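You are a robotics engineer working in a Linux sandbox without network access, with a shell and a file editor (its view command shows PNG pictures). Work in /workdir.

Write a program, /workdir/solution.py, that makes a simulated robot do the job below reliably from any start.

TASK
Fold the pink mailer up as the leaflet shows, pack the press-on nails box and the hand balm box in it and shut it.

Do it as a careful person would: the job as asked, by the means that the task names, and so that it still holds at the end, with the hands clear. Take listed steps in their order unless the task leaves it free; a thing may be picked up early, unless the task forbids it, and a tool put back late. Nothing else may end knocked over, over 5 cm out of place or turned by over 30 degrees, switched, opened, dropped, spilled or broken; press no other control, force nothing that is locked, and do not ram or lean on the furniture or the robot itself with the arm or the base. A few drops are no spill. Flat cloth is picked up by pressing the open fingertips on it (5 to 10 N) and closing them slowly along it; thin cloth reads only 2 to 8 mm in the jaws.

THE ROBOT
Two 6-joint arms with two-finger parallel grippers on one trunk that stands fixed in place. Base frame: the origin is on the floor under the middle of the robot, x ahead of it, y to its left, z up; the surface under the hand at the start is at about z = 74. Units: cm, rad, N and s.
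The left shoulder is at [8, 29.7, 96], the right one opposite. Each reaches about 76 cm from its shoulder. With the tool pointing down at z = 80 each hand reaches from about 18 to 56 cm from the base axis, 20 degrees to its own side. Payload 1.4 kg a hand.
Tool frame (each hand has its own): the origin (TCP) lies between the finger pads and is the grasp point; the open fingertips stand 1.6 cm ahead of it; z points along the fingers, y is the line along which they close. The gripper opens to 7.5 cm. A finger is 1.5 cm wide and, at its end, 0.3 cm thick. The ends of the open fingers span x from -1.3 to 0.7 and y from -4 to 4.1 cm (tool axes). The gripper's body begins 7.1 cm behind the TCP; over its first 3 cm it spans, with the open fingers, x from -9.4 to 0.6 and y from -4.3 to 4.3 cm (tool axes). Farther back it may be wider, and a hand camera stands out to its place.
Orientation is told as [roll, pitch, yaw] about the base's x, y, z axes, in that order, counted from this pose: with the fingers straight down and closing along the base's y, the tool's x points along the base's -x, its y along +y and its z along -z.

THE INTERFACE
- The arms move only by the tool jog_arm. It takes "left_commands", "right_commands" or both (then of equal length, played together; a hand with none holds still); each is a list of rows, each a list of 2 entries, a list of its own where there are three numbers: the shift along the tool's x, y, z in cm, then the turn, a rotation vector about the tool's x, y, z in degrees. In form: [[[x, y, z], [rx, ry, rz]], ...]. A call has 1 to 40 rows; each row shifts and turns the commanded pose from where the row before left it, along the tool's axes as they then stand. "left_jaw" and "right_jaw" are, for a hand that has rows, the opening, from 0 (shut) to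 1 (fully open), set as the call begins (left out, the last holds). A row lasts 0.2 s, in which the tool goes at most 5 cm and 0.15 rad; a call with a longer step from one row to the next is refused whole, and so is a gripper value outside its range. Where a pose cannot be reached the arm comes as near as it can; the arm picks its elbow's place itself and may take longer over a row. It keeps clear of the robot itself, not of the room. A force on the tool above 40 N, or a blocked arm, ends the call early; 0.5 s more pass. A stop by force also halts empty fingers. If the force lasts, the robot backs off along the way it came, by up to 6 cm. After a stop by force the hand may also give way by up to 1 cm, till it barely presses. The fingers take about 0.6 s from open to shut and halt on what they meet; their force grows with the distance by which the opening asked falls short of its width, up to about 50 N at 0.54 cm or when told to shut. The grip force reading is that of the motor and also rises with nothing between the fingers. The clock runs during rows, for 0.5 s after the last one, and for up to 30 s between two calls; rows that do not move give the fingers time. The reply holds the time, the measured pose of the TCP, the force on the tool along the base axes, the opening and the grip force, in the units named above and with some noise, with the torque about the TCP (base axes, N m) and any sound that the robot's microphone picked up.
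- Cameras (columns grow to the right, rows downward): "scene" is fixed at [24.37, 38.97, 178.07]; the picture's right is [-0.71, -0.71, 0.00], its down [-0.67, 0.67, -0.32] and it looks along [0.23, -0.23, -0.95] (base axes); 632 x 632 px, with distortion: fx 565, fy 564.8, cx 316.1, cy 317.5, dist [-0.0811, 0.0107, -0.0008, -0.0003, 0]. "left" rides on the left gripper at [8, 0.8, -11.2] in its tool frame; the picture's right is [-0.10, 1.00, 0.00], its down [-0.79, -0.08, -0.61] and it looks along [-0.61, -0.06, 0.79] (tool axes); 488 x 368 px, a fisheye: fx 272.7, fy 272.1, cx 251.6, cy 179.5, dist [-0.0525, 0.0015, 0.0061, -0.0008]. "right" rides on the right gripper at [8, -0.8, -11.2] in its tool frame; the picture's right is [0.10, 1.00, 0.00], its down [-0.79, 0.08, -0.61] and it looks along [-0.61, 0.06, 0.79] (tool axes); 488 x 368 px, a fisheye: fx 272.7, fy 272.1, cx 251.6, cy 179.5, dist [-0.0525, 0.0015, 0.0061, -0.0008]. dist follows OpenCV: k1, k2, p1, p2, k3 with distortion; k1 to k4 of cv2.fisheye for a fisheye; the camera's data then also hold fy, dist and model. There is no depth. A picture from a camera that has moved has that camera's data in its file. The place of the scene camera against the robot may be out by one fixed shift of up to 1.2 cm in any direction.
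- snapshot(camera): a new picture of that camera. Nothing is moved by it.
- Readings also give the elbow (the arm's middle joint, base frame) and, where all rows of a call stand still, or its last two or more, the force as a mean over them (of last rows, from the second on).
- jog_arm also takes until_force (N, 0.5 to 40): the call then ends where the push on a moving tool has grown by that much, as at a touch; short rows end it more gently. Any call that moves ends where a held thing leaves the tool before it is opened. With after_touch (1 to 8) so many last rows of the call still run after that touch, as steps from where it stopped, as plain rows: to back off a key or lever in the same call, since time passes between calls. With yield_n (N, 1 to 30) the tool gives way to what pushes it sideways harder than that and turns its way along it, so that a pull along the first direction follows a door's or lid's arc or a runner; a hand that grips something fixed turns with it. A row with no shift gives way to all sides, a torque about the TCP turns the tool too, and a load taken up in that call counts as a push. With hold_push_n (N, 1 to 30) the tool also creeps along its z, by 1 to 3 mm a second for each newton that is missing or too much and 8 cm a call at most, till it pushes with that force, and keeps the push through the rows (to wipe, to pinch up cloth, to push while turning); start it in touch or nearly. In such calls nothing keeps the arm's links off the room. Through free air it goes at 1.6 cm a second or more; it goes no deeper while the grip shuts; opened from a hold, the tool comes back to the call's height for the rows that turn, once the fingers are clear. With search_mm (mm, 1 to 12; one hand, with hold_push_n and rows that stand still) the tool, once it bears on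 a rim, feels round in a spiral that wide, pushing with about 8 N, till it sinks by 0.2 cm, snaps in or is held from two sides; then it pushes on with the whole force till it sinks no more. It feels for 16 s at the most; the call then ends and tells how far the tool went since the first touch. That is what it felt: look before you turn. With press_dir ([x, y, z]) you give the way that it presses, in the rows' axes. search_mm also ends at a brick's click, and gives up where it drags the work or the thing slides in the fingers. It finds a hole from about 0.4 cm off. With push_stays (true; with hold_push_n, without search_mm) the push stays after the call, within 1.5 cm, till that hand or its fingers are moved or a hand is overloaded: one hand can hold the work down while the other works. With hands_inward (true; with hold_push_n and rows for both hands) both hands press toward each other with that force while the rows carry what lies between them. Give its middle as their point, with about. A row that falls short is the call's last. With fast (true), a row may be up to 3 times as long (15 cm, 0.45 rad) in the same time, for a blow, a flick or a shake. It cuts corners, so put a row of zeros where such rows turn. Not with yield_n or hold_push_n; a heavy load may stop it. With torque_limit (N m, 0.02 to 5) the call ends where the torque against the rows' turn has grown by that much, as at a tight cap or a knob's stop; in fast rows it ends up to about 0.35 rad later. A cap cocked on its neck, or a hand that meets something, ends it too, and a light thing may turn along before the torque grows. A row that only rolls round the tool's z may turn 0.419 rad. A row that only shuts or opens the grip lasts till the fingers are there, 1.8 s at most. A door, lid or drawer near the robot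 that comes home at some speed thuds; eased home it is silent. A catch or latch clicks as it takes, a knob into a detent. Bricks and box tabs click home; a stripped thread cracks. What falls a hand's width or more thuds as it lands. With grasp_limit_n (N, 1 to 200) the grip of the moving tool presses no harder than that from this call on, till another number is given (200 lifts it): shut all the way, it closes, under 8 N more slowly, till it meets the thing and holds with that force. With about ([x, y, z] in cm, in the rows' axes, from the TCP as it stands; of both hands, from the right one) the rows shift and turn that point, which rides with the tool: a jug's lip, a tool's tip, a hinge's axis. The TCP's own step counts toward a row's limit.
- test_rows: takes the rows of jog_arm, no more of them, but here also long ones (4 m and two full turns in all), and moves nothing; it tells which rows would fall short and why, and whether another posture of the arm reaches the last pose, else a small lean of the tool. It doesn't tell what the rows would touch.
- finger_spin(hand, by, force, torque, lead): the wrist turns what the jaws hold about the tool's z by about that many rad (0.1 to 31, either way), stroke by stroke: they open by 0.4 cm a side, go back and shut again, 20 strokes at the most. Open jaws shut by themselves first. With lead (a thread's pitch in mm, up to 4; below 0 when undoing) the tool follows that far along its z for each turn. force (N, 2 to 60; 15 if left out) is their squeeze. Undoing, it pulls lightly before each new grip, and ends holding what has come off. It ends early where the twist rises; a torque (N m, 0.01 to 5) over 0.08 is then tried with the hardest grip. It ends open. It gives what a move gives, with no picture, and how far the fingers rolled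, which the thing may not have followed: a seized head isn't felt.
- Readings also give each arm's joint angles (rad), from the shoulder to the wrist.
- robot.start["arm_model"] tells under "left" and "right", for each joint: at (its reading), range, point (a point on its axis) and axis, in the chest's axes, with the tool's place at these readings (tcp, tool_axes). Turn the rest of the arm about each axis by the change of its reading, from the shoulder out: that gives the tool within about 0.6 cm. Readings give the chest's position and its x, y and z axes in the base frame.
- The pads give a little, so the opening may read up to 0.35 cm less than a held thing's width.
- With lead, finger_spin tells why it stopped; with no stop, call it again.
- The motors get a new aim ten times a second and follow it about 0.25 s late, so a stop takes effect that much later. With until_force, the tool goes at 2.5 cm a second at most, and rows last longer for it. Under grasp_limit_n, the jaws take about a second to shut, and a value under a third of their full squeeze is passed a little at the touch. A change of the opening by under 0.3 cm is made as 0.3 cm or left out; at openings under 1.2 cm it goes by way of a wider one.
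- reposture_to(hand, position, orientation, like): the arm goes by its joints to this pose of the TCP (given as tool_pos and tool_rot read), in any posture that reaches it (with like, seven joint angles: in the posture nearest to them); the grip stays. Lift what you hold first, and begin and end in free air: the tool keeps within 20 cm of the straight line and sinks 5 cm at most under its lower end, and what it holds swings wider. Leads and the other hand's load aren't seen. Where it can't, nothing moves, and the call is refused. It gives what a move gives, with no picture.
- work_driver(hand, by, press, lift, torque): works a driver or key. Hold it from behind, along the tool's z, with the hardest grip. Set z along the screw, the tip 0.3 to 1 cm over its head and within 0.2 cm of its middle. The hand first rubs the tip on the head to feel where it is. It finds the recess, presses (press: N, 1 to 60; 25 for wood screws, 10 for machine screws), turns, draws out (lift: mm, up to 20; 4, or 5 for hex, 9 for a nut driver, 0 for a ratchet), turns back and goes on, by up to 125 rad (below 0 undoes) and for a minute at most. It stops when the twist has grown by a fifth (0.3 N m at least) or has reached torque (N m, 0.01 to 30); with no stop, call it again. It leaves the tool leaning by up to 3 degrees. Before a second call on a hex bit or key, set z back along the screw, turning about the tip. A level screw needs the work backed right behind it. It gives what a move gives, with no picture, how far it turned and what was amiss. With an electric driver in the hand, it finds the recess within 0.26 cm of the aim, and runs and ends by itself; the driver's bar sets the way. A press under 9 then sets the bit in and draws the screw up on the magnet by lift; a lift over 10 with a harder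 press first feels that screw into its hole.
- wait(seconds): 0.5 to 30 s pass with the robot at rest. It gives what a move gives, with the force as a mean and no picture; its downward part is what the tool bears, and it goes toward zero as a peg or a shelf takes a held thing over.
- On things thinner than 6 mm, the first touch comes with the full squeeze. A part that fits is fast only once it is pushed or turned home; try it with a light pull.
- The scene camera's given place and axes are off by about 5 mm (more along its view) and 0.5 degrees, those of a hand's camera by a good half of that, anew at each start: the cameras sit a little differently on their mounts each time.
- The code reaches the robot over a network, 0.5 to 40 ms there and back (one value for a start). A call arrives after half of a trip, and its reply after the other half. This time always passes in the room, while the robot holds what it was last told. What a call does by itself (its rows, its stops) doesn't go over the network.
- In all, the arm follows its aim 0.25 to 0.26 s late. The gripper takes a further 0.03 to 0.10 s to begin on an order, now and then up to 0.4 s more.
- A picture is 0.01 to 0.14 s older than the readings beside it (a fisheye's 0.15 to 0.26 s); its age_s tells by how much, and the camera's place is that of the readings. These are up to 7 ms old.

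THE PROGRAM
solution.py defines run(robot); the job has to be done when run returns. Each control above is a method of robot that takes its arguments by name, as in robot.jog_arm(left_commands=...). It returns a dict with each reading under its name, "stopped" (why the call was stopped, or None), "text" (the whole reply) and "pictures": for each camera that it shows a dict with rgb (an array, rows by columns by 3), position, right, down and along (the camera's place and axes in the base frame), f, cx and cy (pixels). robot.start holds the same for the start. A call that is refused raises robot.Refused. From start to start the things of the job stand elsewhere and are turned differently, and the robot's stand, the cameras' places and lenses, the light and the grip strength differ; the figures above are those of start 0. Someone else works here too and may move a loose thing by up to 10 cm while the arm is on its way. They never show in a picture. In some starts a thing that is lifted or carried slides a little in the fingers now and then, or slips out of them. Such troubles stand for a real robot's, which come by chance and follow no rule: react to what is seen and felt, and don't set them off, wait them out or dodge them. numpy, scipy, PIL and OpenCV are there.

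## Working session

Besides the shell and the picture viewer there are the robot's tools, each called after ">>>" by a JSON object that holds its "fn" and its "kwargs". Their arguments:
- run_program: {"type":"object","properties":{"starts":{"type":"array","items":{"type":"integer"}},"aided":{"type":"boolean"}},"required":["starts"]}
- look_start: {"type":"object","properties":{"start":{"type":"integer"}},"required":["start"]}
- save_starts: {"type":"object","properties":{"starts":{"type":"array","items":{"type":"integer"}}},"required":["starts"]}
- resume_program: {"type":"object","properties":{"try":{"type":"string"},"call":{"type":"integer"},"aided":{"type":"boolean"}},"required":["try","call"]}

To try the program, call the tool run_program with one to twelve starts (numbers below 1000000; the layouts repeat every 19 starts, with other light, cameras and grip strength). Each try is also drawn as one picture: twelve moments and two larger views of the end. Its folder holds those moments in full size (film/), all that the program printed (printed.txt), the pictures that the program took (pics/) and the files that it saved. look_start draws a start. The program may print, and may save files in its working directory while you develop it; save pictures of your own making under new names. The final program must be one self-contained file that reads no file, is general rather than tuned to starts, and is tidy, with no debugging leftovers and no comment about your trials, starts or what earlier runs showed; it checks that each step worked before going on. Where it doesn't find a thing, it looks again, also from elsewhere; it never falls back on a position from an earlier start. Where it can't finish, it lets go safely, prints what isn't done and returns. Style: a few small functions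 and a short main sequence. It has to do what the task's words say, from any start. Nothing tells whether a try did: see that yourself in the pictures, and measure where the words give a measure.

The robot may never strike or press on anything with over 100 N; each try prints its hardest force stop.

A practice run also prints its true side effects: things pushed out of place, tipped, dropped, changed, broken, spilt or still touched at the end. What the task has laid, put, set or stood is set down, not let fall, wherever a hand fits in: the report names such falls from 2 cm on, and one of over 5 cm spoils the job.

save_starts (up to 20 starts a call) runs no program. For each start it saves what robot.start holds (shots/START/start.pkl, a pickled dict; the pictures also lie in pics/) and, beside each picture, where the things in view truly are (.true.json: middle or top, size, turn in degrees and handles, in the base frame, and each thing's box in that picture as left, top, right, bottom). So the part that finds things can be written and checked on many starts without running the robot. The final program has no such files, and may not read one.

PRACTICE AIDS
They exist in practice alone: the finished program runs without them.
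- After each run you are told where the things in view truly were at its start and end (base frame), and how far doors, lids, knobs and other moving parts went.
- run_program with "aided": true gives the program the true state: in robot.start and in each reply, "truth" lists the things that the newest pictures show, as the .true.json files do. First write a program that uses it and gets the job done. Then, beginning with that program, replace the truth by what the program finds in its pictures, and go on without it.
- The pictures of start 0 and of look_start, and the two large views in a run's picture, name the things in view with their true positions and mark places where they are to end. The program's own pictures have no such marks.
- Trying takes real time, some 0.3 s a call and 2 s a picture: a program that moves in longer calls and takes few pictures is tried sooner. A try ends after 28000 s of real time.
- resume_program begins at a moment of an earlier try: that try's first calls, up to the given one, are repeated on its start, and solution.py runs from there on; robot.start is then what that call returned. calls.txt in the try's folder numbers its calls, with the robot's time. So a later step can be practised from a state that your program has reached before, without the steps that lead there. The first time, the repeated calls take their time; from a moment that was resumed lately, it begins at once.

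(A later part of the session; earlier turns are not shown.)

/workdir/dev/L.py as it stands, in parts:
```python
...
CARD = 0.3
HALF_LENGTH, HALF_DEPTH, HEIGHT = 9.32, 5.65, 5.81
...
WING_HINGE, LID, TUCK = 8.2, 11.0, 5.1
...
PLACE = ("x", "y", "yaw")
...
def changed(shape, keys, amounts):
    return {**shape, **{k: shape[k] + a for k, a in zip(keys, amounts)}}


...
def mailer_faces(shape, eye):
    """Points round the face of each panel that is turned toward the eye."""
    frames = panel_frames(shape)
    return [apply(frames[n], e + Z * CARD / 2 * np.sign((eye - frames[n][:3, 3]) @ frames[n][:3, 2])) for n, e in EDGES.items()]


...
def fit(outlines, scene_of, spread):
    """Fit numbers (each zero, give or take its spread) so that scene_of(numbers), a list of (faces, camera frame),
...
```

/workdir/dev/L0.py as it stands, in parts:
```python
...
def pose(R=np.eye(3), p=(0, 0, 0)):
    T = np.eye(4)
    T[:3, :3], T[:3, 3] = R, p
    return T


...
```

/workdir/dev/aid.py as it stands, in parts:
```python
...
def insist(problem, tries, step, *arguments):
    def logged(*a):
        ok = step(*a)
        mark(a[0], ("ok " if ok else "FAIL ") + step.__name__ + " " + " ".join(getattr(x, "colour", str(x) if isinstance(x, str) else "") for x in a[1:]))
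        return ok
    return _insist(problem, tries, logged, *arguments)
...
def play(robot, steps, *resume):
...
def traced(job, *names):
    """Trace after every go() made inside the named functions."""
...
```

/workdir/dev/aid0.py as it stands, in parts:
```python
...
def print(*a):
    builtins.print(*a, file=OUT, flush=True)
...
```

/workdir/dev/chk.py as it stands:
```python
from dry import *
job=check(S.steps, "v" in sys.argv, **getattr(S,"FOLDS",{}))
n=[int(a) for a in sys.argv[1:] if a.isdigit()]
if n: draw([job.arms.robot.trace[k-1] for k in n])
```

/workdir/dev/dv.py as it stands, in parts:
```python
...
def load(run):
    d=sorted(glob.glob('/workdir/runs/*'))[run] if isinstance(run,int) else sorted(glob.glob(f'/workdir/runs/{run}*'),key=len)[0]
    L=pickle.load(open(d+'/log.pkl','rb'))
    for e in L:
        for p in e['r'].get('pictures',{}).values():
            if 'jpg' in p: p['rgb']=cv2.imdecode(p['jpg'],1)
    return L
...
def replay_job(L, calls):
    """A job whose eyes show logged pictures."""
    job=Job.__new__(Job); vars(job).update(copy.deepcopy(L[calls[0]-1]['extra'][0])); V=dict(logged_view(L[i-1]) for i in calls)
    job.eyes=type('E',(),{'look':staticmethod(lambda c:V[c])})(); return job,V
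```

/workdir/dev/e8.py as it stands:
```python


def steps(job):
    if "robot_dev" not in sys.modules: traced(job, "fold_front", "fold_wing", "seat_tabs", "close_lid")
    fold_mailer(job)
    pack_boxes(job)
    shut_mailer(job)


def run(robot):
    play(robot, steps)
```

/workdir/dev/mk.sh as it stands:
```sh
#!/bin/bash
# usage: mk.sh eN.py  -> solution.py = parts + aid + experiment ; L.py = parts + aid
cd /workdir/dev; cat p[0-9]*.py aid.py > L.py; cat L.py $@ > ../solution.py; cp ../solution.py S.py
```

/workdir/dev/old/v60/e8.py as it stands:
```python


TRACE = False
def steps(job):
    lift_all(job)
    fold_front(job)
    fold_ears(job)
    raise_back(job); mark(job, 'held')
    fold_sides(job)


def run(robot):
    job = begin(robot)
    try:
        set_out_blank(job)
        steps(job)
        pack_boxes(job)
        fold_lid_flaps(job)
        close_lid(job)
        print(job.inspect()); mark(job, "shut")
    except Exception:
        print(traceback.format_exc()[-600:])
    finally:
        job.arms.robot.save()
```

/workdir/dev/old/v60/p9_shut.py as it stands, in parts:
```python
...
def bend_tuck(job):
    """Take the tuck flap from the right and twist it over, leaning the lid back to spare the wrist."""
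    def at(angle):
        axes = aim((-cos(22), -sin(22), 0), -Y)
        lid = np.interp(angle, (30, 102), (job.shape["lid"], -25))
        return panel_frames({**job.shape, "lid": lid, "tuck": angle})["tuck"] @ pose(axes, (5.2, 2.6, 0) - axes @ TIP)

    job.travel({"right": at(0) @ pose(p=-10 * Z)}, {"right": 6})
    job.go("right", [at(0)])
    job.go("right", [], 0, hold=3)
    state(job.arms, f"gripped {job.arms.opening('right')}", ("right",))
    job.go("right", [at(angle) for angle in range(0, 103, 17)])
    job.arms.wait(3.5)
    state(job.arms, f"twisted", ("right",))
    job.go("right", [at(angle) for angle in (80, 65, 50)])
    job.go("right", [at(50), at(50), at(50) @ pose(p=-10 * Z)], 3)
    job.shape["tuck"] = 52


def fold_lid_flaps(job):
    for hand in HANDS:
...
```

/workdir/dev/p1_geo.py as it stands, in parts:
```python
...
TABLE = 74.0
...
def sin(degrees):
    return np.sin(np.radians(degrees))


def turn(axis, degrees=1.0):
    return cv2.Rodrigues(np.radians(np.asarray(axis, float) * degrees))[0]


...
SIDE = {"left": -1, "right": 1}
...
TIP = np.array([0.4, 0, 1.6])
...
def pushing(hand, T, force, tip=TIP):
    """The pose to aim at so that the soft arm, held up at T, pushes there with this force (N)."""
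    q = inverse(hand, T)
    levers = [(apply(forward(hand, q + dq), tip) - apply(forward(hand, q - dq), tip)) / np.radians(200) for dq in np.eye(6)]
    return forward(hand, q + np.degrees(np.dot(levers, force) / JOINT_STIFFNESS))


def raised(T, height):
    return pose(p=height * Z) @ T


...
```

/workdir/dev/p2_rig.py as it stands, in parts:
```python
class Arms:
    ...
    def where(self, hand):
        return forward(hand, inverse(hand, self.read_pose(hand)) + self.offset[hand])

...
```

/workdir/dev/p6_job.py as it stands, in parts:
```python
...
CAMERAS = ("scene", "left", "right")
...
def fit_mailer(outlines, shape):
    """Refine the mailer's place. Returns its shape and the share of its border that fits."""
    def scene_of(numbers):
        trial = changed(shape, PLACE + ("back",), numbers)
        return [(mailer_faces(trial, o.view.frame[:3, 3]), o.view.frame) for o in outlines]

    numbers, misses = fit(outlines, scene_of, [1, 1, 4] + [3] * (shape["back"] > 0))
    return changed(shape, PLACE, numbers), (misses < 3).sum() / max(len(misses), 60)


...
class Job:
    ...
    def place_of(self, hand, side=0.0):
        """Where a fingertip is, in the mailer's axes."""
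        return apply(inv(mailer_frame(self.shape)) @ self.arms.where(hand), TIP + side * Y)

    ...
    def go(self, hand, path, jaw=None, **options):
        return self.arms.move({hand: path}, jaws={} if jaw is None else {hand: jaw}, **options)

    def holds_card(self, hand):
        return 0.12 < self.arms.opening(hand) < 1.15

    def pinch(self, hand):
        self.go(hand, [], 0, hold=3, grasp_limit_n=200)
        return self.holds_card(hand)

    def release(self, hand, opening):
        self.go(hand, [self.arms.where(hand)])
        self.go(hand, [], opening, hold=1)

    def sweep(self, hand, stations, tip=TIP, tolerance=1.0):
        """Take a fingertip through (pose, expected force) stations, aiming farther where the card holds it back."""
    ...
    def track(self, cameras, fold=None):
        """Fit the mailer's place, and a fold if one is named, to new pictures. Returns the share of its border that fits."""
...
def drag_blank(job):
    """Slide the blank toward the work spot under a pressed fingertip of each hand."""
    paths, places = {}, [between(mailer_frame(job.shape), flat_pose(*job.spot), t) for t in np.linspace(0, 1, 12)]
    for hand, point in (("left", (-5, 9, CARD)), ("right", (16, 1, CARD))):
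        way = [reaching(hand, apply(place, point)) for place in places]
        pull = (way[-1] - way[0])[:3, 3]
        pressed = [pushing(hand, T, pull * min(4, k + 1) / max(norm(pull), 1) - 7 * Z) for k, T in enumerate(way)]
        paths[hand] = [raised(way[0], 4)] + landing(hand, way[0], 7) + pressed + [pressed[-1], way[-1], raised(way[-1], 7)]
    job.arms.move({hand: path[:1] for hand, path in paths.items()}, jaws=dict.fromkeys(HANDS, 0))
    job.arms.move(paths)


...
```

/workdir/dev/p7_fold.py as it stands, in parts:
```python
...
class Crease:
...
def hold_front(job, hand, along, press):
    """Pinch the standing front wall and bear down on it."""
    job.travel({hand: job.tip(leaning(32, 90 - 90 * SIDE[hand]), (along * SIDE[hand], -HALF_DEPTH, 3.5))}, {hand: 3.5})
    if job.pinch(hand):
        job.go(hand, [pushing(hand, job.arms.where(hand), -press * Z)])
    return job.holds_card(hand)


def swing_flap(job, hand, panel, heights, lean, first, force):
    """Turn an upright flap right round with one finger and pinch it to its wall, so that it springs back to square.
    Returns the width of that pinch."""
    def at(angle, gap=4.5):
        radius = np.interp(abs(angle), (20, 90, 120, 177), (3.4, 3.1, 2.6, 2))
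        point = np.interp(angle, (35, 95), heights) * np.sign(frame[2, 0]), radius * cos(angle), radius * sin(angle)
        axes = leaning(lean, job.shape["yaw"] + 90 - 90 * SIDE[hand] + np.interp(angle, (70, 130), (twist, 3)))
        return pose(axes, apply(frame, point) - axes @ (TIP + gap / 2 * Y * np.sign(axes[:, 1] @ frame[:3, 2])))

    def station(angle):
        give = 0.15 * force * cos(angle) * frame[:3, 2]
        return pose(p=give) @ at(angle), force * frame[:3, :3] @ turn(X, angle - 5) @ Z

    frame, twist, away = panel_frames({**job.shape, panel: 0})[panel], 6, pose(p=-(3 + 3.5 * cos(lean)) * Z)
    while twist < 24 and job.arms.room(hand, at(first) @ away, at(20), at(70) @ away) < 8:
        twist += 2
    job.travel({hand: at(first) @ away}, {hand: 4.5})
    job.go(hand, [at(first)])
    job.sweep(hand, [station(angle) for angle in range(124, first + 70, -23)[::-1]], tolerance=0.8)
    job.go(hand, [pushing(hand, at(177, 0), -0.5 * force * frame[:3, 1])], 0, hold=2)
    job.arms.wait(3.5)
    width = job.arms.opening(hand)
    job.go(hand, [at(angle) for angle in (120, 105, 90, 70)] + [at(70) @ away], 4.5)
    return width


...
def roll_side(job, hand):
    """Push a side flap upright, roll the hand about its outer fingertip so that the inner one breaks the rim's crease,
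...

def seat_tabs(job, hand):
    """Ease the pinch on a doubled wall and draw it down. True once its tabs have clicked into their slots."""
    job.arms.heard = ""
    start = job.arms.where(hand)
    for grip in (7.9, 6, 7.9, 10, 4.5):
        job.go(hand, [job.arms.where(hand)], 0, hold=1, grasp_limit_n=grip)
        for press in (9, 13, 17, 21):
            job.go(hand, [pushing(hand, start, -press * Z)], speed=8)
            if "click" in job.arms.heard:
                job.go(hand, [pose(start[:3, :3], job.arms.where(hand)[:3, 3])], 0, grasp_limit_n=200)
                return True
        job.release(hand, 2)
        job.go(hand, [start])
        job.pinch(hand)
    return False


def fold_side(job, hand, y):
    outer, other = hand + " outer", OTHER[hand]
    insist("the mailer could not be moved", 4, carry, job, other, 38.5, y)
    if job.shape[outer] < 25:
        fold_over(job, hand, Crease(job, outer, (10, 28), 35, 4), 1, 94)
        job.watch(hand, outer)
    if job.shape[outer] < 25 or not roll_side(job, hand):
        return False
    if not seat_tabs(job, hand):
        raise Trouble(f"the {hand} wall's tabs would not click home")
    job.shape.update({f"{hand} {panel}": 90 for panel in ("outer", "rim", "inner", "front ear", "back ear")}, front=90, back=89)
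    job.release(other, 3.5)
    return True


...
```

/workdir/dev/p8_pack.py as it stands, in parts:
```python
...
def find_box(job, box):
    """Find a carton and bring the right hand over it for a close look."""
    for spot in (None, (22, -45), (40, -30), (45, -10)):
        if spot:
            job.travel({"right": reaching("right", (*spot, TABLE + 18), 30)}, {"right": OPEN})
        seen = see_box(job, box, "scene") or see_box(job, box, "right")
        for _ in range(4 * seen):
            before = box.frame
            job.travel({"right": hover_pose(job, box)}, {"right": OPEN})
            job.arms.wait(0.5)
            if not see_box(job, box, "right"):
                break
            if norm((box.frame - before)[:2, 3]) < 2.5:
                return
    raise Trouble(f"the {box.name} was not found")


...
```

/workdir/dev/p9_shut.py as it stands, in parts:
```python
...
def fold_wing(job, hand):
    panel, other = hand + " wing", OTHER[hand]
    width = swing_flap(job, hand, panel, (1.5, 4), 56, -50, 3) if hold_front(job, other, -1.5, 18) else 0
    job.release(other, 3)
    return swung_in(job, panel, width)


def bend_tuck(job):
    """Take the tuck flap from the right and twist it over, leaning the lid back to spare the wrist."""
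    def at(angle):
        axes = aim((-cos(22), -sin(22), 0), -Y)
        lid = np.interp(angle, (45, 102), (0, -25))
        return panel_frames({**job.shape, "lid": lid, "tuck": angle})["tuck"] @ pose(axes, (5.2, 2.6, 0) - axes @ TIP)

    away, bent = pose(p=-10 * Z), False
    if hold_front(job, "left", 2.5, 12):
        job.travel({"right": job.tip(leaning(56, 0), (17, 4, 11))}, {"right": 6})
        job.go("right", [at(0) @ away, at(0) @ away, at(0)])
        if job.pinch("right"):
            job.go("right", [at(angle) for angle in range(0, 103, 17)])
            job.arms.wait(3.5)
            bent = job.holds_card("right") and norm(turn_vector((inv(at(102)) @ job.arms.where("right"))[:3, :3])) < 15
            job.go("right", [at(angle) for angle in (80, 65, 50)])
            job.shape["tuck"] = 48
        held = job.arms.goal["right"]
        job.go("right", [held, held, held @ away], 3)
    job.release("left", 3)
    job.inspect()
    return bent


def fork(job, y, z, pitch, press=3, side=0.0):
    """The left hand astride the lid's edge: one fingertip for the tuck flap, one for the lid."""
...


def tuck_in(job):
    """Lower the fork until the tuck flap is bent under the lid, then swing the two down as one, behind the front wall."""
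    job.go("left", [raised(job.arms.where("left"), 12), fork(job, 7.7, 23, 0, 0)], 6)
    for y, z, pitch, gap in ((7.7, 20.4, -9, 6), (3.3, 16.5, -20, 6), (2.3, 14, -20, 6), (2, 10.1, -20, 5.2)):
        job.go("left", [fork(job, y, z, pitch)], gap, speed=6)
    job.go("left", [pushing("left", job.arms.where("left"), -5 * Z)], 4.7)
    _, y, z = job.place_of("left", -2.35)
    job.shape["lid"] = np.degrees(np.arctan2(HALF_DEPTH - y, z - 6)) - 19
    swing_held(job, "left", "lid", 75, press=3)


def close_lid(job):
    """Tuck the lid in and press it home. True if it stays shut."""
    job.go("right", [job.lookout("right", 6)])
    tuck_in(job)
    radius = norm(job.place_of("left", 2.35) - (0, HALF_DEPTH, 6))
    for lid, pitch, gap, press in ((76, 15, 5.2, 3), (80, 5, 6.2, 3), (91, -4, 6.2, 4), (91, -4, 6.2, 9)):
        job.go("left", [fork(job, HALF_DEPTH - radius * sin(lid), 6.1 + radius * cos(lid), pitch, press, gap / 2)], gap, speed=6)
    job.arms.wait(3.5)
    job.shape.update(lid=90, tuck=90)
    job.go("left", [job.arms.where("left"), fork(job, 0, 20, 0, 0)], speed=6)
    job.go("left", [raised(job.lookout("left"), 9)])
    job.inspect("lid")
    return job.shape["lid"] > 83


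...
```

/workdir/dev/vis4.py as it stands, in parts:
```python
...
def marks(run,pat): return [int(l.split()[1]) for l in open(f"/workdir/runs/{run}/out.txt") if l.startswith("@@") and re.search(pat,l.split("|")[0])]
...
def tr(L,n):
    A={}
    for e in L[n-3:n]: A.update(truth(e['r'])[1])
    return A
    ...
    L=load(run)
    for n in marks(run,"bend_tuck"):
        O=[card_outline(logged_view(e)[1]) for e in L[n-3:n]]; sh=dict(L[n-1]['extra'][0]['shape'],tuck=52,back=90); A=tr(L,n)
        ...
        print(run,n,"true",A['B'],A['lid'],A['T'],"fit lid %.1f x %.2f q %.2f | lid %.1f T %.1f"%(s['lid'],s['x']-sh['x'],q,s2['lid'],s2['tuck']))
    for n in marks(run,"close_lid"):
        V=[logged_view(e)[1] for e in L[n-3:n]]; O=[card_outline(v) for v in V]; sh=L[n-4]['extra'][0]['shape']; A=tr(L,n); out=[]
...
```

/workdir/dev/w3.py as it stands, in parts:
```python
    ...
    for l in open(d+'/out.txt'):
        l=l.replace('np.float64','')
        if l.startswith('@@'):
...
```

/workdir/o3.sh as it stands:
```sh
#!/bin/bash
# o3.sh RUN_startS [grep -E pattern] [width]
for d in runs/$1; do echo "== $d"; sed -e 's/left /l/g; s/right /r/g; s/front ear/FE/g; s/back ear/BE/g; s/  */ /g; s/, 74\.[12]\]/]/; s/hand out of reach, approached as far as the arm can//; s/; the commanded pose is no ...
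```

```bash
cd /workdir; ./o3.sh '066_start6' . 170 | sed 's/np.float64//g' | tail -48; ./o3.sh '066_start8' . 170 | sed 's/np.float64//g' | grep -A12 "ok carry" | head -50
```

```text
@@ 267 t=336.3 ok hold_side r| est 35.5 9.8 -85.1 LB=102 B=90 | true ([35.7, 10.7], -84.0, 0) F=92 B=90 Ri=12 Li=13 LF=100 RB=100 LB=89
@@ 278 t=345.6 ok carry r | est 38.3 9.9 -87.7 RF=99 RB=102 B=90 | true ([39.0, 10.6], -87.0, 0) F=92 B=90 Ri=12 Li=13 RF=89 RB=89
 . 306 l [-9.2 -0.8 1.3] w0.9 Lo=90 Li=115 LF=90 RF=91 Lt=65 RB=91 LB=90 B=90 (39.0, 10.4, 74.1, -86.0, 0)
 . 308 l [-9.1 -1.1 1.2] w0.92 
 . 310 l [-9.1 -1.1 0.9] w0.94 
 . 312 l [-9.2 -1.4 0.4] w0.94 (38.9, 10.4, 74.1, -86.0, 0)
 . 314 l [-9.2 -1.5 0.3] w0.92 
 . 316 l [-9.2 -1. 0.5] w0.92 
 . 318 l [-9.5 -0.7 0.7] w2.02 Li=111 Lt=60 (39.0, 10.4, 74.1, -86.0, 0)
 . 320 l [-9.4 -0.6 1.1] w2.02 
 . 322 l [-9. -0.6 1.1] w0.83 Li=118 (39.0, 10.3, 74.2, -85.0, 0)
 . 324 l [-9.1 -0.6 1.1] w0.9 (39.0, 10.3, 74.1, -85.0, 0)
 . 326 l [-9.1 -0.8 1. ] w0.92 
 . 328 l [-9.1 -0.9 0.9] w0.9 
 . 330 l [-9. -1.3 0.4] w0.92 (38.9, 10.3, 74.1, -85.0, 0)
 . 332 l [-9. -1.4 0.3] w0.92 
 . 334 l [-9. -0.8 0.5] w0.92 
 . 336 l [-9.3 -0.8 0.7] w2.02 Li=114 Lt=58 
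 . 338 l [-9.2 -0.6 1.5] w2.02 Lt=56 (39.0, 10.3, 74.1, -85.0, 0)
 . 340 l [-8.9 -0.6 1.5] w0.83 Li=120 Lt=59 (39.0, 10.2, 74.2, -85.0, 0)
 . 342 l [-9. -0.6 1.5] w0.88 
 . 344 l [-8.9 -0.8 1.3] w0.9 (38.9, 10.2, 74.1, -85.0, 0)
 . 346 l [-8.9 -1. 1. ] w0.94 
 . 348 l [-9. -1.2 0.7] w0.92 Li=119 Lt=61 
 . 350 l [-9. -1.3 0.3] w0.92 
 . 352 l [-8.9 -0.8 0.6] w0.9 
 . 354 l [-9.4 -0.8 0.6] w2.02 Li=114 Lt=58 
 . 356 l [-9.3 -0.6 1.3] w2.02 Lt=56 
 . 358 l [-8.9 -0.7 1.3] w0.83 Li=121 Lt=58 (39.0, 10.2, 74.2, -85.0, 0)
 . 360 l [-8.9 -0.6 1.4] w0.88 
 . 362 l [-9. -0.8 1.2] w0.88 (39.0, 10.2, 74.1, -85.0, 0)
 . 364 l [-9. -0.9 1.2] w0.88 Li=119 Lt=60 
 . 366 l [-9. -1.1 0.6] w0.92 
 . 368 l [-9. -1.4 0.3] w0.9 
 . 370 l [-8.9 -0.8 0.6] w0.9 
 . 372 l [-9.3 -0.8 0.6] w2.0 Li=114 Lt=58 
 . 374 l [-9.3 -0.7 1.4] w2.02 Lt=56 
 . 376 l [-8.9 -0.7 1.4] w0.83 Li=122 (39.0, 10.2, 74.2, -85.0, 0)
 . 378 l [-8.9 -0.7 1.4] w0.92 Lt=59 
 . 380 l [-9. -0.9 1.1] w0.94 Li=119 (39.0, 10.2, 74.1, -85.0, 0)
 . 382 l [-9. -1.2 0.7] w0.92 
 . 384 l [-9. -1.4 0.4] w0.92 Lt=61 
 . 386 l [-9. -1.5 0.3] w0.92 
 . 388 l [-8.9 -1. 0.5] w0.92 
 . 390 l [-9.1 -0.8 0.7] w2.02 Li=113 Lt=57 
 . 392 l [-9.1 -0.7 1.4] w2.02 Lt=55 
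 . 394 l [-8.9 -0.7 1.4] w0.83 Li=122 Lt=58 (39.0, 10.1, 74.2, -85.0, 0)
TROUBLE the lwall's tabs would not click home
@@ 278 t=341.5 ok carry r | est 37.9 11.3 -86.7 RF=99 RB=102 B=87 | true ([39.2, 11.0], -87.0, 0) F=90 B=88 Lt=1 Ri=13 Li=12 RF=89 RB=89
 . 306 l [-8.7 -0.6 1.8] w0.93 Li=104 Lo=90 LF=90 RF=91 Lt=76 RB=91 LB=90 F=89 B=88 (39.1, 10.7, 74.2, -86.0, 0)
 . 308 l [-8.9 -0.7 1.5] w0.93 (39.1, 10.7, 74.1, -86.0, 0)
 SOUND at call 309 heard: click, click
 . 310 l [-8.8 -0.9 1.5] w0.93 Li=100 Lt=80 
 . 312 l [-8.7 -0.5 1.7] w0.85 
@@ 314 t=386.3 ok fold_side l | est 37.9 11.3 -86.5 Li=90 RF=99 Lt=90 RB=102 B=89 | true ([39.1, 10.7], -86.0, 0) F=89 B=88 Lo=90 Lt=80 Ri=13 Li=100 RF=91 LF=90 RB=90 LB=
@@ 325 t=395.2 ok carry l | est 38.1 14.1 -88.0 Li=90 Lt=90 B=89 RF=99 | true ([39.1, 14.1], -88.0, 0) F=89 B=88 Lo=90 Lt=81 Ri=13 Li=100 RF=91 LF=90
 . 353 r [ 7.7 -0.6 2.1] w0.93 Ri=106 Ro=90 Rt=74 (39.2, 14.5, 74.2, -88.0, 0)
 . 355 r [ 7.7 -0.8 1.8] w0.93 (39.2, 14.5, 74.1, -88.0, 0)
 SOUND at call 356 heard: click, click
 . 357 r [ 7.7 -0.9 1.5] w0.93 Ri=100 Rt=80 
 . 359 r [ 7.7 -0.6 2. ] w0.85 
@@ 361 t=439.7 ok fold_side r | est 37.9 14.1 -88.6 Li=90 Ri=90 Rt=90 Lt=90 | true ([39.2, 14.5], -88.0, 0) F=88 Ro=90 Lo=90 Rt=80 Lt=81 Ri=100 Li=100 RF=90 LF=90 RB=90
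@@ 372 t=449.2 ok carry r | est 34.3 14.8 -88.2 Ri=90 Rt=90 B=89 Lt=90 Li=90 | true ([35.8, 14.4], -88.0, 0) F=89 B=89 Ro=90 Lo=90 Rt=80 Lt=81 Ri=100 Li=98 RF=90
 box 406 rpurple True (array([34.5, 17.1, 74.3]), 93) | true ([36.1, 15.8, 75.1], 92.0, 0)
@@ 406 t=483.6 ok pack purple | est 34.5 15.1 -87.5 Rt=90 Lt=90 B=89 Ri=90 Li=90 | true ([36.0, 14.5], -88.0, 0) F=89 B=89 Ro=90 Lo=90 Rt=80 Lt=81 Ri=99 Li=98 RF=90 LF=90
 box 428 rgreen True (array([34.7, 17.1, 76. ]), 92) | true ([36.2, 15.7, 76.8], 92.0, 0)
@@ 428 t=510.7 ok pack green | est 34.5 15.1 -87.4 Rt=90 Lt=90 B=89 Ri=90 Li=90 | true ([36.0, 14.5], -88.0, 0) F=89 B=89 Ro=90 Lo=90 Rt=80 Lt=81 Ri=99 Li=98 RF=90 LF=90 
 . 437 r [-1.7 -5.8 3.6] w0.25 Li=98 B=89 (36.5, 14.5, 74.1, -89.0, 0)
 . 439 r [-1.4 -6.1 3.1] w0.25 (36.5, 14.5, 74.2, -89.0, 0)
 . 443 l [-10.2 8.4 7.4] w4.45 
 . 445 l [-10.8 4.1 7.9] w4.42 F=91 Lw=26 B=91 lid=8 (36.5, 14.5, 74.4, -89.0, 3)
 . 447 l [-10.3 3.6 8. ] w4.42 Lw=40 lid=6 
 . 449 l [-10.1 3. 8.3] w4.42 Lw=54 
 . 451 l [-8.6 2.1 9.4] w4.45 Lw=88 lid=2 (36.5, 14.5, 74.3, -89.0, 1)
 . 453 l [-7.1 2.4 10. ] w4.45 Lw=112 F=89 lid=-1 (36.5, 14.5, 74.2, -89.0, 0)
```

```bash
cd /workdir/dev; cat w4.py; python3 w4.py 066_start6 066_start8 066_start5 066_start13 066_start11 066_start15 066_start16 066_start18 2>&1 | cut -c1-220
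```

```text
"""w4.py runs: outer tip during roll_side (out, z) per call, angles at the next snapshot"""
from dv import *
for run in sys.argv[1:]:
    L=pickle.load(open(f'/workdir/runs/{run}/log.pkl','rb')); out=[]; k=0
    marks=[(int(l.split()[1]),l.split("|")[0].split()[3:]) for l in open(f"/workdir/runs/{run}/out.txt") if l.startswith("@@")]
    for i,e in enumerate(L):
        r=e['r']
        if 'roll_side' in e['tag'] and 'travel' not in e['tag'] and e['name']=='jog_arm':
            h=OTHER[[w for n,w in marks if n<=i and w[1]=='carry'][-1][2]]; s=SIDE[h]
            T=inv(mailer_frame(e['extra'][0]['shape']))@forward(h,inverse(h,rpose(r,h))+e['arms']['offset'][h]); g=r[h+'_gripper_width']
            P=sorted((apply(T,TIP+k*g/2*Y) for k in (-1,1)),key=lambda p:-s*p[0])
            out.append(f"{s*P[0][0]-HALF_LENGTH:.1f},{P[0][2]:.1f}/{np.degrees(np.arctan2(-s*T[0,2],-T[2,2])):.0f}"+(f"w{g}" if g<3.1 else ""))
        elif out and 'roll_side' not in e['tag']:
            A=next((truth(x['r'])[1] for x in L[i:i+4] if x['name']=='snapshot'),{}); c=h[0].upper()
            click=next((j for j in range(-3,30) if i+j<len(L) and 'click' in L[i+j]['r'].get('text','')),None)
            print(run[-7:],h[0],*out[1:],'|',A.get(c+'t'),A.get(c+'i'),'click',click); out=[]
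_start6 l -0.2,5.3/50 -0.2,5.5/36 -0.3,5.2/19 -0.4,5.0/1 0.0,2.5/1 0.0,1.3/1 -0.3,1.2/-1w0.83 | 64.9 114.9 click None
_start8 l 0.1,5.2/50 -0.4,5.5/36 -0.6,5.4/20 -0.7,4.8/2 -0.2,2.9/1 -0.1,1.7/2 -0.6,1.7/0w0.85 | 76.5 103.8 click 4
_start8 r 0.4,5.0/49 -0.5,5.6/37 -0.9,5.3/20 -0.9,4.7/2 -0.5,3.1/2 -0.5,1.9/2 -0.8,1.9/1w0.85 | 74.5 105.7 click 4
_start5 l 0.5,5.2/49 0.4,5.7/34 -1.0,5.7/21 -1.1,4.9/3 -0.4,2.9/2 -0.4,1.5/2 -0.8,1.4/1w0.86 | 75.0 105.2 click 2
_start5 r 0.6,5.0/49 -0.3,5.6/36 -0.4,5.3/20 -0.5,4.8/2 -0.1,3.1/1 -0.2,1.9/2 -0.6,1.8/1w0.85 | 70.0 110.0 click 2
start13 l 0.1,5.2/50 -0.4,5.2/36 -0.6,5.0/20 -0.6,4.7/2 0.0,2.4/1 0.1,1.3/1 -0.5,1.4/0w0.85 | 75.1 105.1 click 2
start13 r 0.4,5.1/49 -0.4,5.3/36 -0.4,5.1/19 -0.3,4.8/1 0.0,3.2/1 0.0,2.1/1 -0.3,2.1/1w1.88 0.8,2.3/0 -0.2,2.3/-0w0.85 | 80.5 99.9 click -1
start11 l -0.3,5.6/52 -0.4,5.5/37 -0.4,5.3/20 -0.5,4.8/2 -0.0,2.7/1 -0.1,1.6/2 -0.5,1.7/0w0.84 | 70.1 109.9 click 4
start11 r 0.3,5.1/49 -0.8,5.7/37 -0.7,5.3/19 -0.7,4.6/1 -0.4,3.1/1 -0.3,1.9/2 -0.7,1.9/0w0.84 | 69.1 110.9 click 4
start15 l 0.4,5.3/49 -0.0,5.3/36 -0.5,5.3/20 -0.7,4.9/3 -0.1,2.8/2 0.0,1.7/2 -0.5,1.7/1w0.86 | 76.6 103.6 click 4
start15 r 0.3,5.0/50 -0.8,5.6/37 -0.9,5.2/20 -0.9,4.7/2 -0.5,3.2/2 -0.5,1.9/2 -0.9,1.9/1w0.86 | 74.2 106.0 click 2
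start16 l 0.1,5.2/50 -0.4,5.4/36 -0.9,5.3/21 -0.9,4.6/3 -0.1,2.5/2 -0.1,1.4/2 -0.8,1.5/1w0.87 | 75.6 104.6 click 2
start16 r 0.7,5.0/49 -0.6,5.8/37 -0.8,5.2/20 -0.8,4.8/2 -0.3,3.0/2 -0.4,1.6/2 -0.8,1.7/1w0.84 | 73.7 106.5 click 4
start18 l -0.1,5.7/50 -0.3,5.7/36 -0.5,5.5/19 -0.6,4.9/2 -0.0,3.0/1 0.1,1.7/2 -0.5,1.7/0w0.83 | 68.9 111.1 click 8
start18 r 0.6,5.0/49 -0.8,5.9/37 -0.8,5.5/20 -0.8,5.1/2 -0.2,3.3/1 -0.2,1.5/2 -0.6,1.5/0w0.83 | 68.9 111.1 click 4
```

```bash
cd /workdir/dev; mkdir -p old/v66; cp p[0-9]*.py old/v66/; python3 - <<'EOF'
import re
def sub(f,a,b):
    s=open(f).read(); assert s.count(a)==1,(f,a,s.count(a)); open(f,'w').write(s.replace(a,b))
sub('p6_job.py','''    """Refine the mailer's place. Returns its shape and the share of its border that fits."""
    def scene_of(numbers):
        trial = changed(shape, PLACE + ("back",), numbers)
        return [(mailer_faces(trial, o.view.frame[:3, 3]), o.view.frame) for o in outlines]

    numbers, misses = fit(outlines, scene_of, [1, 1, 4] + [3] * (shape["back"] > 0))
    return changed(shape, PLACE, numbers), (misses < 3).sum() / max(len(misses), 60)
''','''    """Refine the mailer's place and, once its walls are up, its lid's angle. Returns its shape and the share of its border that fits."""
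    def scene_of(numbers):
        trial = changed(shape, keys, numbers)
        return [(mailer_faces(trial, o.view.frame[:3, 3]), o.view.frame) for o in outlines]

    keys = PLACE + ("lid" if shape["right rim"] else "back",)
    numbers, misses = fit(outlines, scene_of, [1, 1, 4] + [4] * (shape["back"] > 0))
    return {**changed(shape, keys, numbers), "back": shape["back"]}, (misses < 3).sum() / max(len(misses), 60)
''')
sub('p6_job.py','("right", (16, 1, CARD))','("right", (15, 3.5, CARD))')
sub('p7_fold.py','''        job.go(hand, [pushing(hand, job.arms.where(hand), -press * Z)])
    return job.holds_card(hand)''','''        job.go(hand, [pushing(hand, job.arms.where(hand), -press * Z, TIP - 2 * SIDE[hand] * Y)])
    return job.holds_card(hand)''')
sub('p7_fold.py','np.interp(angle, (35, 95), heights)','np.interp(angle, (45, 85), heights)')
sub('p7_fold.py','give = 0.15 * force','give = 0.3 * force')
sub('p7_fold.py','''    job.sweep(hand, [station(angle) for angle in range(124, first + 70, -23)[::-1]], tolerance=0.8)
''','''    for leg in (range(55, first + 70, -23)[::-1], (78, 101, 124)):
        job.sweep(hand, [station(angle) for angle in leg], tolerance=0.6)
''')
s=open('p7_fold.py').read()
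a=s.index('def seat_tabs'); b=s.index('def fold_side')
s=s[:a]+'''def seat_tabs(job, hand):
    """Draw a pinched doubled wall down, with a light and a firm grip in turn. True once its tabs have clicked into their slots."""
    def at_ease():
        return pose(start[:3, :3], job.arms.where(hand)[:3, 3])

    start = job.arms.where(hand)
    for grip in (7.9, 25) * 3:
        if "click" in job.arms.heard:
            break
        if job.place_of(hand)[2] < 0.9:
            job.release(hand, 2)
            job.go(hand, [raised(start, 0.8)])
            job.pinch(hand)
        top = at_ease()
        job.go(hand, [top], 0, hold=1, grasp_limit_n=grip)
        for press in 0.65 * grip + np.arange(4, 17, 4):
            if "click" not in job.arms.heard and (top - at_ease())[2, 3] < 0.7:
                job.go(hand, [pushing(hand, top, -press * Z)], speed=8)
        job.go(hand, [at_ease()], 0, grasp_limit_n=200)
    return "click" in job.arms.heard


'''+s[b:]
open('p7_fold.py','w').write(s)
sub('p7_fold.py','''    if job.shape[outer] < 25 or not roll_side(job, hand):''','''    job.arms.heard = ""
    if job.shape[outer] < 25 or not roll_side(job, hand):''')
sub('p7_fold.py','''{f"{hand} {panel}": 90 for panel in ("outer", "rim", "inner", "front ear", "back ear")}, front=90, back=89)''','''{f"{hand} {panel}": 90 for panel in ("outer", "rim", "inner", "front ear", "back ear")}, front=90, back=90)''')
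sub('p8_pack.py','(22, -45), (40, -30)','(28, -52), (40, -30)')
sub('p8_pack.py','(*spot, TABLE + 18), 30)','(*spot, TABLE + 18), 10)')
sub('p9_shut.py','(1.5, 4), 56','(2, 5.3), 56')
sub('p9_shut.py','(45, 102), (0, -25))','(45, 102), (job.shape["lid"], -25))')
sub('p9_shut.py','''            job.shape["tuck"] = 48
        held = job.arms.goal["right"]
        job.go("right", [held, held, held @ away], 3)
''','''            job.shape["tuck"] = 52
        job.release("right", 3)
        job.go("right", [job.arms.where("right") @ away])
''')
sub('p9_shut.py','''    job.go("left", [raised(job.arms.where("left"), 12), fork(job, 7.7, 23, 0, 0)], 6)
    for y, z, pitch, gap in ((7.7, 20.4, -9, 6), (3.3, 16.5, -20, 6), (2.3, 14, -20, 6), (2, 10.1, -20, 5.2)):
''','''    edge = HALF_DEPTH - LID * sin(job.shape["lid"])
    job.go("left", [raised(job.arms.where("left"), 12), fork(job, edge + 0.9, 23, 0, 0)], 6)
    for y, z, pitch, gap in ((edge + 0.9, 20.4, -9, 6), (edge - 3.5, 16.5, -20, 6), (2.5, 14, -20, 6), (2.4, 10.1, -20, 5.2)):
''')
EOF
cat > vis5.py <<'EOF'
from dv import *
from vis4 import marks, tr
for run in sys.argv[1:]:
    L=load(run); out=[]
    for pat in ("ok pack green","fold_wing","bend_tuck","close_lid"):
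      for n in marks(run,pat):
        if pat=="ok pack green": n=next(i for i in range(n+1,n+12) if all(e['name']=='snapshot' for e in L[i-3:i]))
        job,V=replay_job(L,[n-2,n-1,n]); A=tr(L,n); job.shape=dict(L[n-4]['extra'][0]['shape'],back=90)
        if pat=="bend_tuck": job.shape['tuck']=52
        job.track(CAMERAS,"lid" if pat=="close_lid" else None)
        out.append(f"{pat[-4:]} {A.get('lid',0)+A.get('B',90)-90:.0f}/{job.shape['lid']:.0f}")
    print(run,*out)
EOF
./mk.sh e8.py; time python3 vis5.py 066_start5 066_start8 066_start11 066_start15 066_start16 066_start18
```

```text
066_start5 reen -2/-3 wing 2/2 wing 3/2 wing 4/3 wing 4/3
066_start8 reen -2/-3 wing -0/-1 wing -0/-1 tuck -2/-4 _lid 92/86 _lid 92/85
066_start11 reen -2/-2 wing -2/-3 wing -2/-3 wing -2/-2 wing -0/0 wing 1/1 tuck 1/1 _lid 54/54 _lid 53/55 _lid 54/55
066_start15 reen -2/-3 wing -2/-2 wing 1/0 tuck -5/-5 _lid 92/88
066_start16 reen -2/-2 wing -2/-1 wing -0/-0 tuck 0/1 _lid 92/85 _lid 92/86
066_start18 reen -2/-2 wing -1/-1 wing 0/0 tuck -0/-0 _lid 92/83 _lid 92/82 _lid 92/81
real	0m32.701s
user	0m33.480s
sys	0m0.853s
```

```bash
cd /workdir/dev; sed -i 's/return job.shape\["lid"\] > 83/return job.shape["lid"] > 72/' p9_shut.py; cat dry.py | head -90; cat > e10.py <<'EOF'


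def steps(job):
    traced(job, "seat_tabs")
    insist("tabs", 1, seat_tabs, job, "left")


def run(robot):
    play(robot, steps, "066_start6", 304)
EOF
python3 - <<'EOF'
import pickle
L=pickle.load(open('/workdir/runs/066_start6/log.pkl','rb'))
for i in range(300,308): print(i+1,L[i]['tag'],L[i]['name'])
EOF
./mk.sh e8.py; python3 chk.py | grep -E "plate|J[0-9]|hands|table|time|Error"
```

```text
"""Kinematic dry run: job = dry(spot, folds); call steps; prints per move: joint room, hand-hand gap, table/plate clearance, card hits."""
import robot_dev, sys
import S
from S import *
from scipy.spatial import cKDTree
def hand_points(hand, w):
    P, tag = [], []
    for b in np.arange(0, 8.8, 0.5):
        x0 = np.interp(b, [0, 5, 6.5], [-.55, -5.3, -9.4]); th = np.interp(b, [0, 7.3], [.3, 2.85])
        for x in np.linspace(x0, .6, int((.6 - x0) / .5) + 2):
            for s in (-1, 1):
                for t in np.linspace(0, th, int(th / .6) + 2):
                    P.append((x, s * (w / 2 + t), 1.6 - b)); tag.append("tip" if b < 1.1 else "fing")
    for x in np.arange(-9.4, .7, 1):
        for y in np.linspace(-4.3, 4.3, 9):
            for z in (-7.1, -8.1, -9.1, -10.1): P.append((x, y, z)); tag.append("body")
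    for a in range(0, 360, 20):
        for z in np.arange(-10, -20.1, -1): P.append((-4.4 + 3.1 * cos(a), 3.1 * sin(a), z)); tag.append("motor")
        for e in range(-75, 76, 25): P.append((8 + 1.9 * cos(a) * cos(e), -.8 * SIDE[hand] + 1.9 * sin(a) * cos(e), -11.6 + 1.9 * sin(e))); tag.append("cam")
    for t in np.linspace(0, 1, 16): P.append((-1.5 + 9.5 * t, 0, -13 + 1.4 * t)); tag.append("cam")
    return np.array(P), np.array(tag)
def card_hits(P, tag, shape, margin=0.0):
    out = {}
    for n, F in panel_frames(shape).items():
        if n is None: continue
        Q = apply(inv(F), P); o = np.array(PANELS[n][2], np.float32)
        near = np.nonzero((abs(Q[:, 2]) < 0.27) & (Q[:, 0] > o[:, 0].min() - margin) & (Q[:, 0] < o[:, 0].max() + margin) & (Q[:, 1] > o[:, 1].min() - margin) & (Q[:, 1] < o[:, 1].max() + margin) & ((tag != "tip") | (P[:, 2] > TABLE + 1)))[0]
        if abs(F[2, 2]) > .99 and F[2, 3] < TABLE + .5: continue
        for i in near:
            d = cv2.pointPolygonTest(o, (float(Q[i, 0]), float(Q[i, 1])), True)
            if d > -margin: out[n + ":" + tag[i]] = max(out.get(n + ":" + tag[i], -9), d)
    return out
class Fake:
    Refused = ValueError
    def __init__(self):
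        self.start = pickle.load(open("/workdir/shots/8/start.pkl", "rb")); self.r = dict(self.start); self.t = 0; self.clicks = 0; self.log = []; self.verbose = True; self.was = None; self.worst = {}
        self.T = {h: pose(Rotation.from_euler("xyz", self.r[h + "_tool_rot"]).as_matrix() @ DOWN, self.r[h + "_tool_pos"]) for h in HANDS}; self.w = dict.fromkeys(HANDS, 7.5); self.trace = []
    def reply(self):
        r = dict(self.r, time_s=round(self.t, 1), stopped=None, text="click" if self.clicks > 2 else "")
        for h, T in self.T.items():
            r[h + "_tool_pos"], r[h + "_tool_rot"], r[h + "_gripper_width"] = T[:3, 3], Rotation.from_matrix(T[:3, :3] @ DOWN).as_euler("xyz"), max(self.w[h], .25)
        return r
    def wait(self, seconds): self.t += seconds; return self.reply()
    def reposture_to(self, hand, position, orientation):
        self.T[hand] = pose(Rotation.from_euler("xyz", orientation).as_matrix() @ DOWN, position); self.t += 1.5; return self.reply()
    def jog_arm(self, **kw):
        n = max(len(kw.get(h + "_commands", [])) for h in HANDS); self.t += .2 * n + .5
        callers = [fr.name for fr in traceback.extract_stack()]
        self.clicks = self.clicks + 1 if "seat_tabs" in callers else -1
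        wide = {h: hand_points(h, self.w[h])[0] for h in HANDS}
        for h in HANDS:
            if h + "_jaw" in kw:
                assert h + "_commands" in kw and 0 <= kw[h + "_jaw"] <= 1
                self.w[h] = max([7.5 * kw[h + "_jaw"]] + [w for f, w in dict(nip_edge=5.4, bring_box=4.6, roll_side=.85, seat_tabs=.85, swing_flap=.55).items() if f in callers])
        H = {h: hand_points(h, self.w[h]) for h in HANDS}; m = {}; hits = {}
        def low(k, v): m[k] = min(m.get(k, 99), v)
        for k in range(n):
            P = {}
            for h in HANDS:
                if h + "_commands" in kw:
                    p, r = kw[h + "_commands"][k]; assert norm(p) <= 5 and norm(r) <= 8.59
                    self.T[h] = self.T[h] @ pose(turn(r), p)
                P[h] = apply(self.T[h], H[h][0]); tag = H[h][1]
                if h + "_commands" in kw:
                    low("table", P[h][(tag != "tip") & (tag != "fing"), 2].min() - TABLE)
                    Q = np.vstack([P[h], apply(self.T[h], wide[h])]); low("plate", np.maximum(Q[:, 0] - 15, Q[:, 2] - 84.5).min())
                for key, d in card_hits(P[h], tag, self.job.shape, .4).items() if h + '_commands' in kw or self.job.shape != self.was else ():
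                    key = h[0].upper() + ">" + key; hits[key] = max(hits.get(key, (-9, 0)), (round(d, 1), k))
            low("hands", cKDTree(P["left"][::2]).query(P["right"][::2])[0].min())
            self.trace.append((dict(self.T), dict(self.w), dict(self.job.shape)))
        m.update(self.room); self.room.clear(); self.was = dict(self.job.shape)
        f = sys._getframe(1); names = []
        while f:
            if f.f_code.co_name not in ("move", "go", "<module>"): names.append(f"{f.f_code.co_name}:{f.f_lineno - f.f_code.co_firstlineno}")
            f = f.f_back
        lim = dict(table=1, plate=1.8, hands=2.2, lJ6=11, rJ6=11, lJ4=8, rJ4=8); names = [x for x in names[::-1] if not x.startswith(("run:", "check:", "<"))]
        where = ">".join(names[-3:] if names and names[-1].startswith("travel") else names[-2:]).replace(">travel:5", "T"); self.seen[where] = self.seen.get(where, 0) + (where != getattr(self, "last", 0)); self.last = where
        rec = REPORT.setdefault((where, self.seen[where]), {"#": len(self.trace)})
        for k, v in m.items():
            if v < lim.get(k, 4) and (k == "table") == self.nominal: rec[k] = min(rec.get(k, (99,)), (round(v, 1), self.name))
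        for k, v in hits.items():
            if self.nominal and v[0] > -0.25 and (self.verbose or not k.endswith("tip")) and not (k.endswith("fing") and k[:-4] + "tip" in hits and not self.verbose): rec[k] = max(rec.get(k, (-9,)), (v[0], self.name + str(v[1])))
        return self.reply()
def dry(spot, verbose=True, **folds):
    R = Fake(); job = R.job = Job(R); R.verbose = verbose; R.room = {}
    job.shape.update(zip(PLACE, spot)); job.shape.update({k.replace("_", " "): v for k, v in folds.items()})
    old = job.arms.command
    def command(h, T):
        q = inverse(h, T); room = np.minimum(q - JOINT_LOW, JOINT_HIGH - q); k = f"{h[0]}J{room.argmin() + 1}"
        R.room[k] = min(R.room.get(k, 99), room.min() - 10 * norm((forward(h, q) - T)[:3, 3])); return old(h, T)
301 fold_side>roll_side>press_on jog_arm
302 fold_side>roll_side>wait wait
303 fold_side>roll_side>wrapped jog_arm
304 fold_side>roll_side>pinch jog_arm
305 fold_side>seat_tabs>wrapped jog_arm
306 fold_side>seat_tabs>wrapped snapshot
307 fold_side>seat_tabs>wrapped jog_arm
308 fold_side>seat_tabs>wrapped snapshot
#269 stands:2>inspect:1>travel:7(1) hands=1.5a
#293 fold_front_ear:2>swing_flap:16>travel:8(1) lJ6=9.2b
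#295 fold_front_ear:2>swing_flap:16>travel:9(1) lJ6=9.2b
#500 fold_back_ear:5>fold_over:11(2) hands=2.1b
#1144 fold_wing:2>swing_flap:23(1) lJ6=9.7a
time 494
```

```bash
cd /workdir/dev; ./mk.sh e10.py
```

```text
(no output)
```

>>> {"fn": "resume_program", "kwargs": {"try": "066_start6", "call": 304, "aided": true}}

```text
start 6: the program ran to its end; ended at 436 s after 89 calls; force stops 0; side effects: none; picture: runs/067_start6/film.png
truly, at the start (base frame, cm): pink mailer middle [26.3, 16.2, 74.1], turned -90.0 degrees; press-on nails box middle [53.8, -13.5, 75.6], turned 135.0 degrees; pink mailer inside top [26.7, 16.2, 74.3], turned -90.0 degrees; hand balm box middle [47.2, -20.0, 75.6], turned 135.0 degrees; guest towel middle [23.6, -39.0, 76.1], its own corners [[19.2, -34.2, 74.3], [25.2, -40.5, 74.6], [31.5, -49.0, 74.6], [28.8, -28.4, 74.5]], 35% lying open; pink mailer back wall middle [34.9, 16.2, 74.1], turned to -0.0 degrees (shut 90.0, open 0.0); pink mailer right back ear middle [34.7, 4.7, 74.1], turned to 0.0 degrees (shut 90.0, open 0.0); pink mailer right outer wall middle [26.3, 4.0, 74.1], turned to -0.0 degrees (shut 90.0, open 0.0); pink mailer front wall middle [17.8, 16.2, 74.1], turned to 0.0 degrees (shut 90.0, open 0.0); pink mailer lid middle [43.2, 16.2, 74.1], turned to -0.0 degrees (shut 90.0, open 0.0); pink mailer right wall top middle [26.3, 0.7, 74.1], turned to 0.0 degrees (shut 90.0, open 0.0); pink mailer left back ear middle [34.7, 27.7, 74.1], turned to 0.0 degrees (shut 90.0, open 0.0); pink mailer left outer wall middle [26.3, 28.5, 74.1], turned to -0.0 degrees (shut 90.0, open 0.0); pink mailer right front ear middle [17.9, 4.7, 74.1], turned to -0.0 degrees (shut 90.0, open 0.0); pink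 mailer right lid wing middle [43.4, 5.9, 74.1], turned to 0.0 degrees (shut 90.0, open 0.0); pink mailer right inner wall middle [26.3, -2.5, 74.1], turned to 0.0 degrees (shut 90.0, open 0.0)
truly, at the end (base frame, cm): pink mailer middle [38.8, 10.2, 74.1], turned -85.0 degrees; press-on nails box middle [53.8, -13.5, 75.6], turned 135.0 degrees; hand balm box middle [47.2, -20.0, 75.6], turned 135.0 degrees; pink mailer right front ear middle [36.5, 1.0, 76.9], turned to 90.8 degrees (shut 90.0, open 0.0); pink mailer left inner wall middle [37.9, 20.5, 80.4], turned to 70.8 degrees (shut 90.0, open 0.0); pink mailer left front ear middle [34.9, 18.9, 76.9], turned to 89.7 degrees (shut 90.0, open 0.0); pink mailer left wall top middle [37.7, 23.1, 79.0], turned to 36.5 degrees (shut 90.0, open 0.0); pink mailer left outer wall middle [37.8, 21.3, 76.4], turned to 51.5 degrees (shut 90.0, open 0.0); pink mailer right outer wall middle [39.9, -2.0, 74.2], turned to 0.3 degrees (shut 90.0, open 0.0); pink mailer front wall middle [33.3, 9.7, 77.0], turned to 91.5 degrees (shut 90.0, open 0.0); pink mailer right back ear middle [45.4, 1.8, 77.9], turned to 90.6 degrees (shut 90.0, open 0.0); pink mailer right wall top middle [40.1, -5.2, 74.2], turned to -0.5 degrees (shut 90.0, open 0.0); pink mailer left back ear middle [43.9, 19.7, 77.9], turned to 89.9 degrees (shut 90.0, open 0.0); pink mailer right inner wall middle [40.4, -8.3, 74.8], turned to 12.3 degrees (shut 90.0, open 0.0); pink mailer back wall middle [46.5, 10.9, 76.2], turned to 44.9 degrees (shut 90.0, open 0.0); pink mailer right lid wing middle [53.4, 1.1, 82.2], turned to 0.1 degrees (shut 90.0, open 0.0)
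truly, parts that move: pink mailer back wall turns from 90 (shut) to 0 (open) degrees: -0 at the start, -0 to 90.3 on the way, 44.9 at the end; pink mailer right back ear turns from 90 (shut) to 0 (open) degrees: 0 at the start, 0 to 171.9 on the way, 90.6 at the end; pink mailer right outer wall turns from 90 (shut) to 0 (open) degrees: -0 at the start, -0.1 to 0.4 on the way, 0.3 at the end; pink mailer front wall turns from 90 (shut) to 0 (open) degrees: 0 at the start, 0 to 160.6 on the way, 91.5 at the end; pink mailer lid turns from 90 (shut) to 0 (open) degrees: -0 at the start, -0.3 to -0 on the way, -0.3 at the end; pink mailer right wall top turns from 90 (shut) to 0 (open) degrees: 0 at the start, -0.5 to 0.7 on the way, -0.5 at the end; pink mailer left back ear turns from 90 (shut) to 0 (open) degrees: 0 at the start, 0 to 172 on the way, 89.9 at the end; pink mailer left outer wall turns from 90 (shut) to 0 (open) degrees: -0 at the start, -0.1 to 90.7 on the way, 51.5 at the end
```

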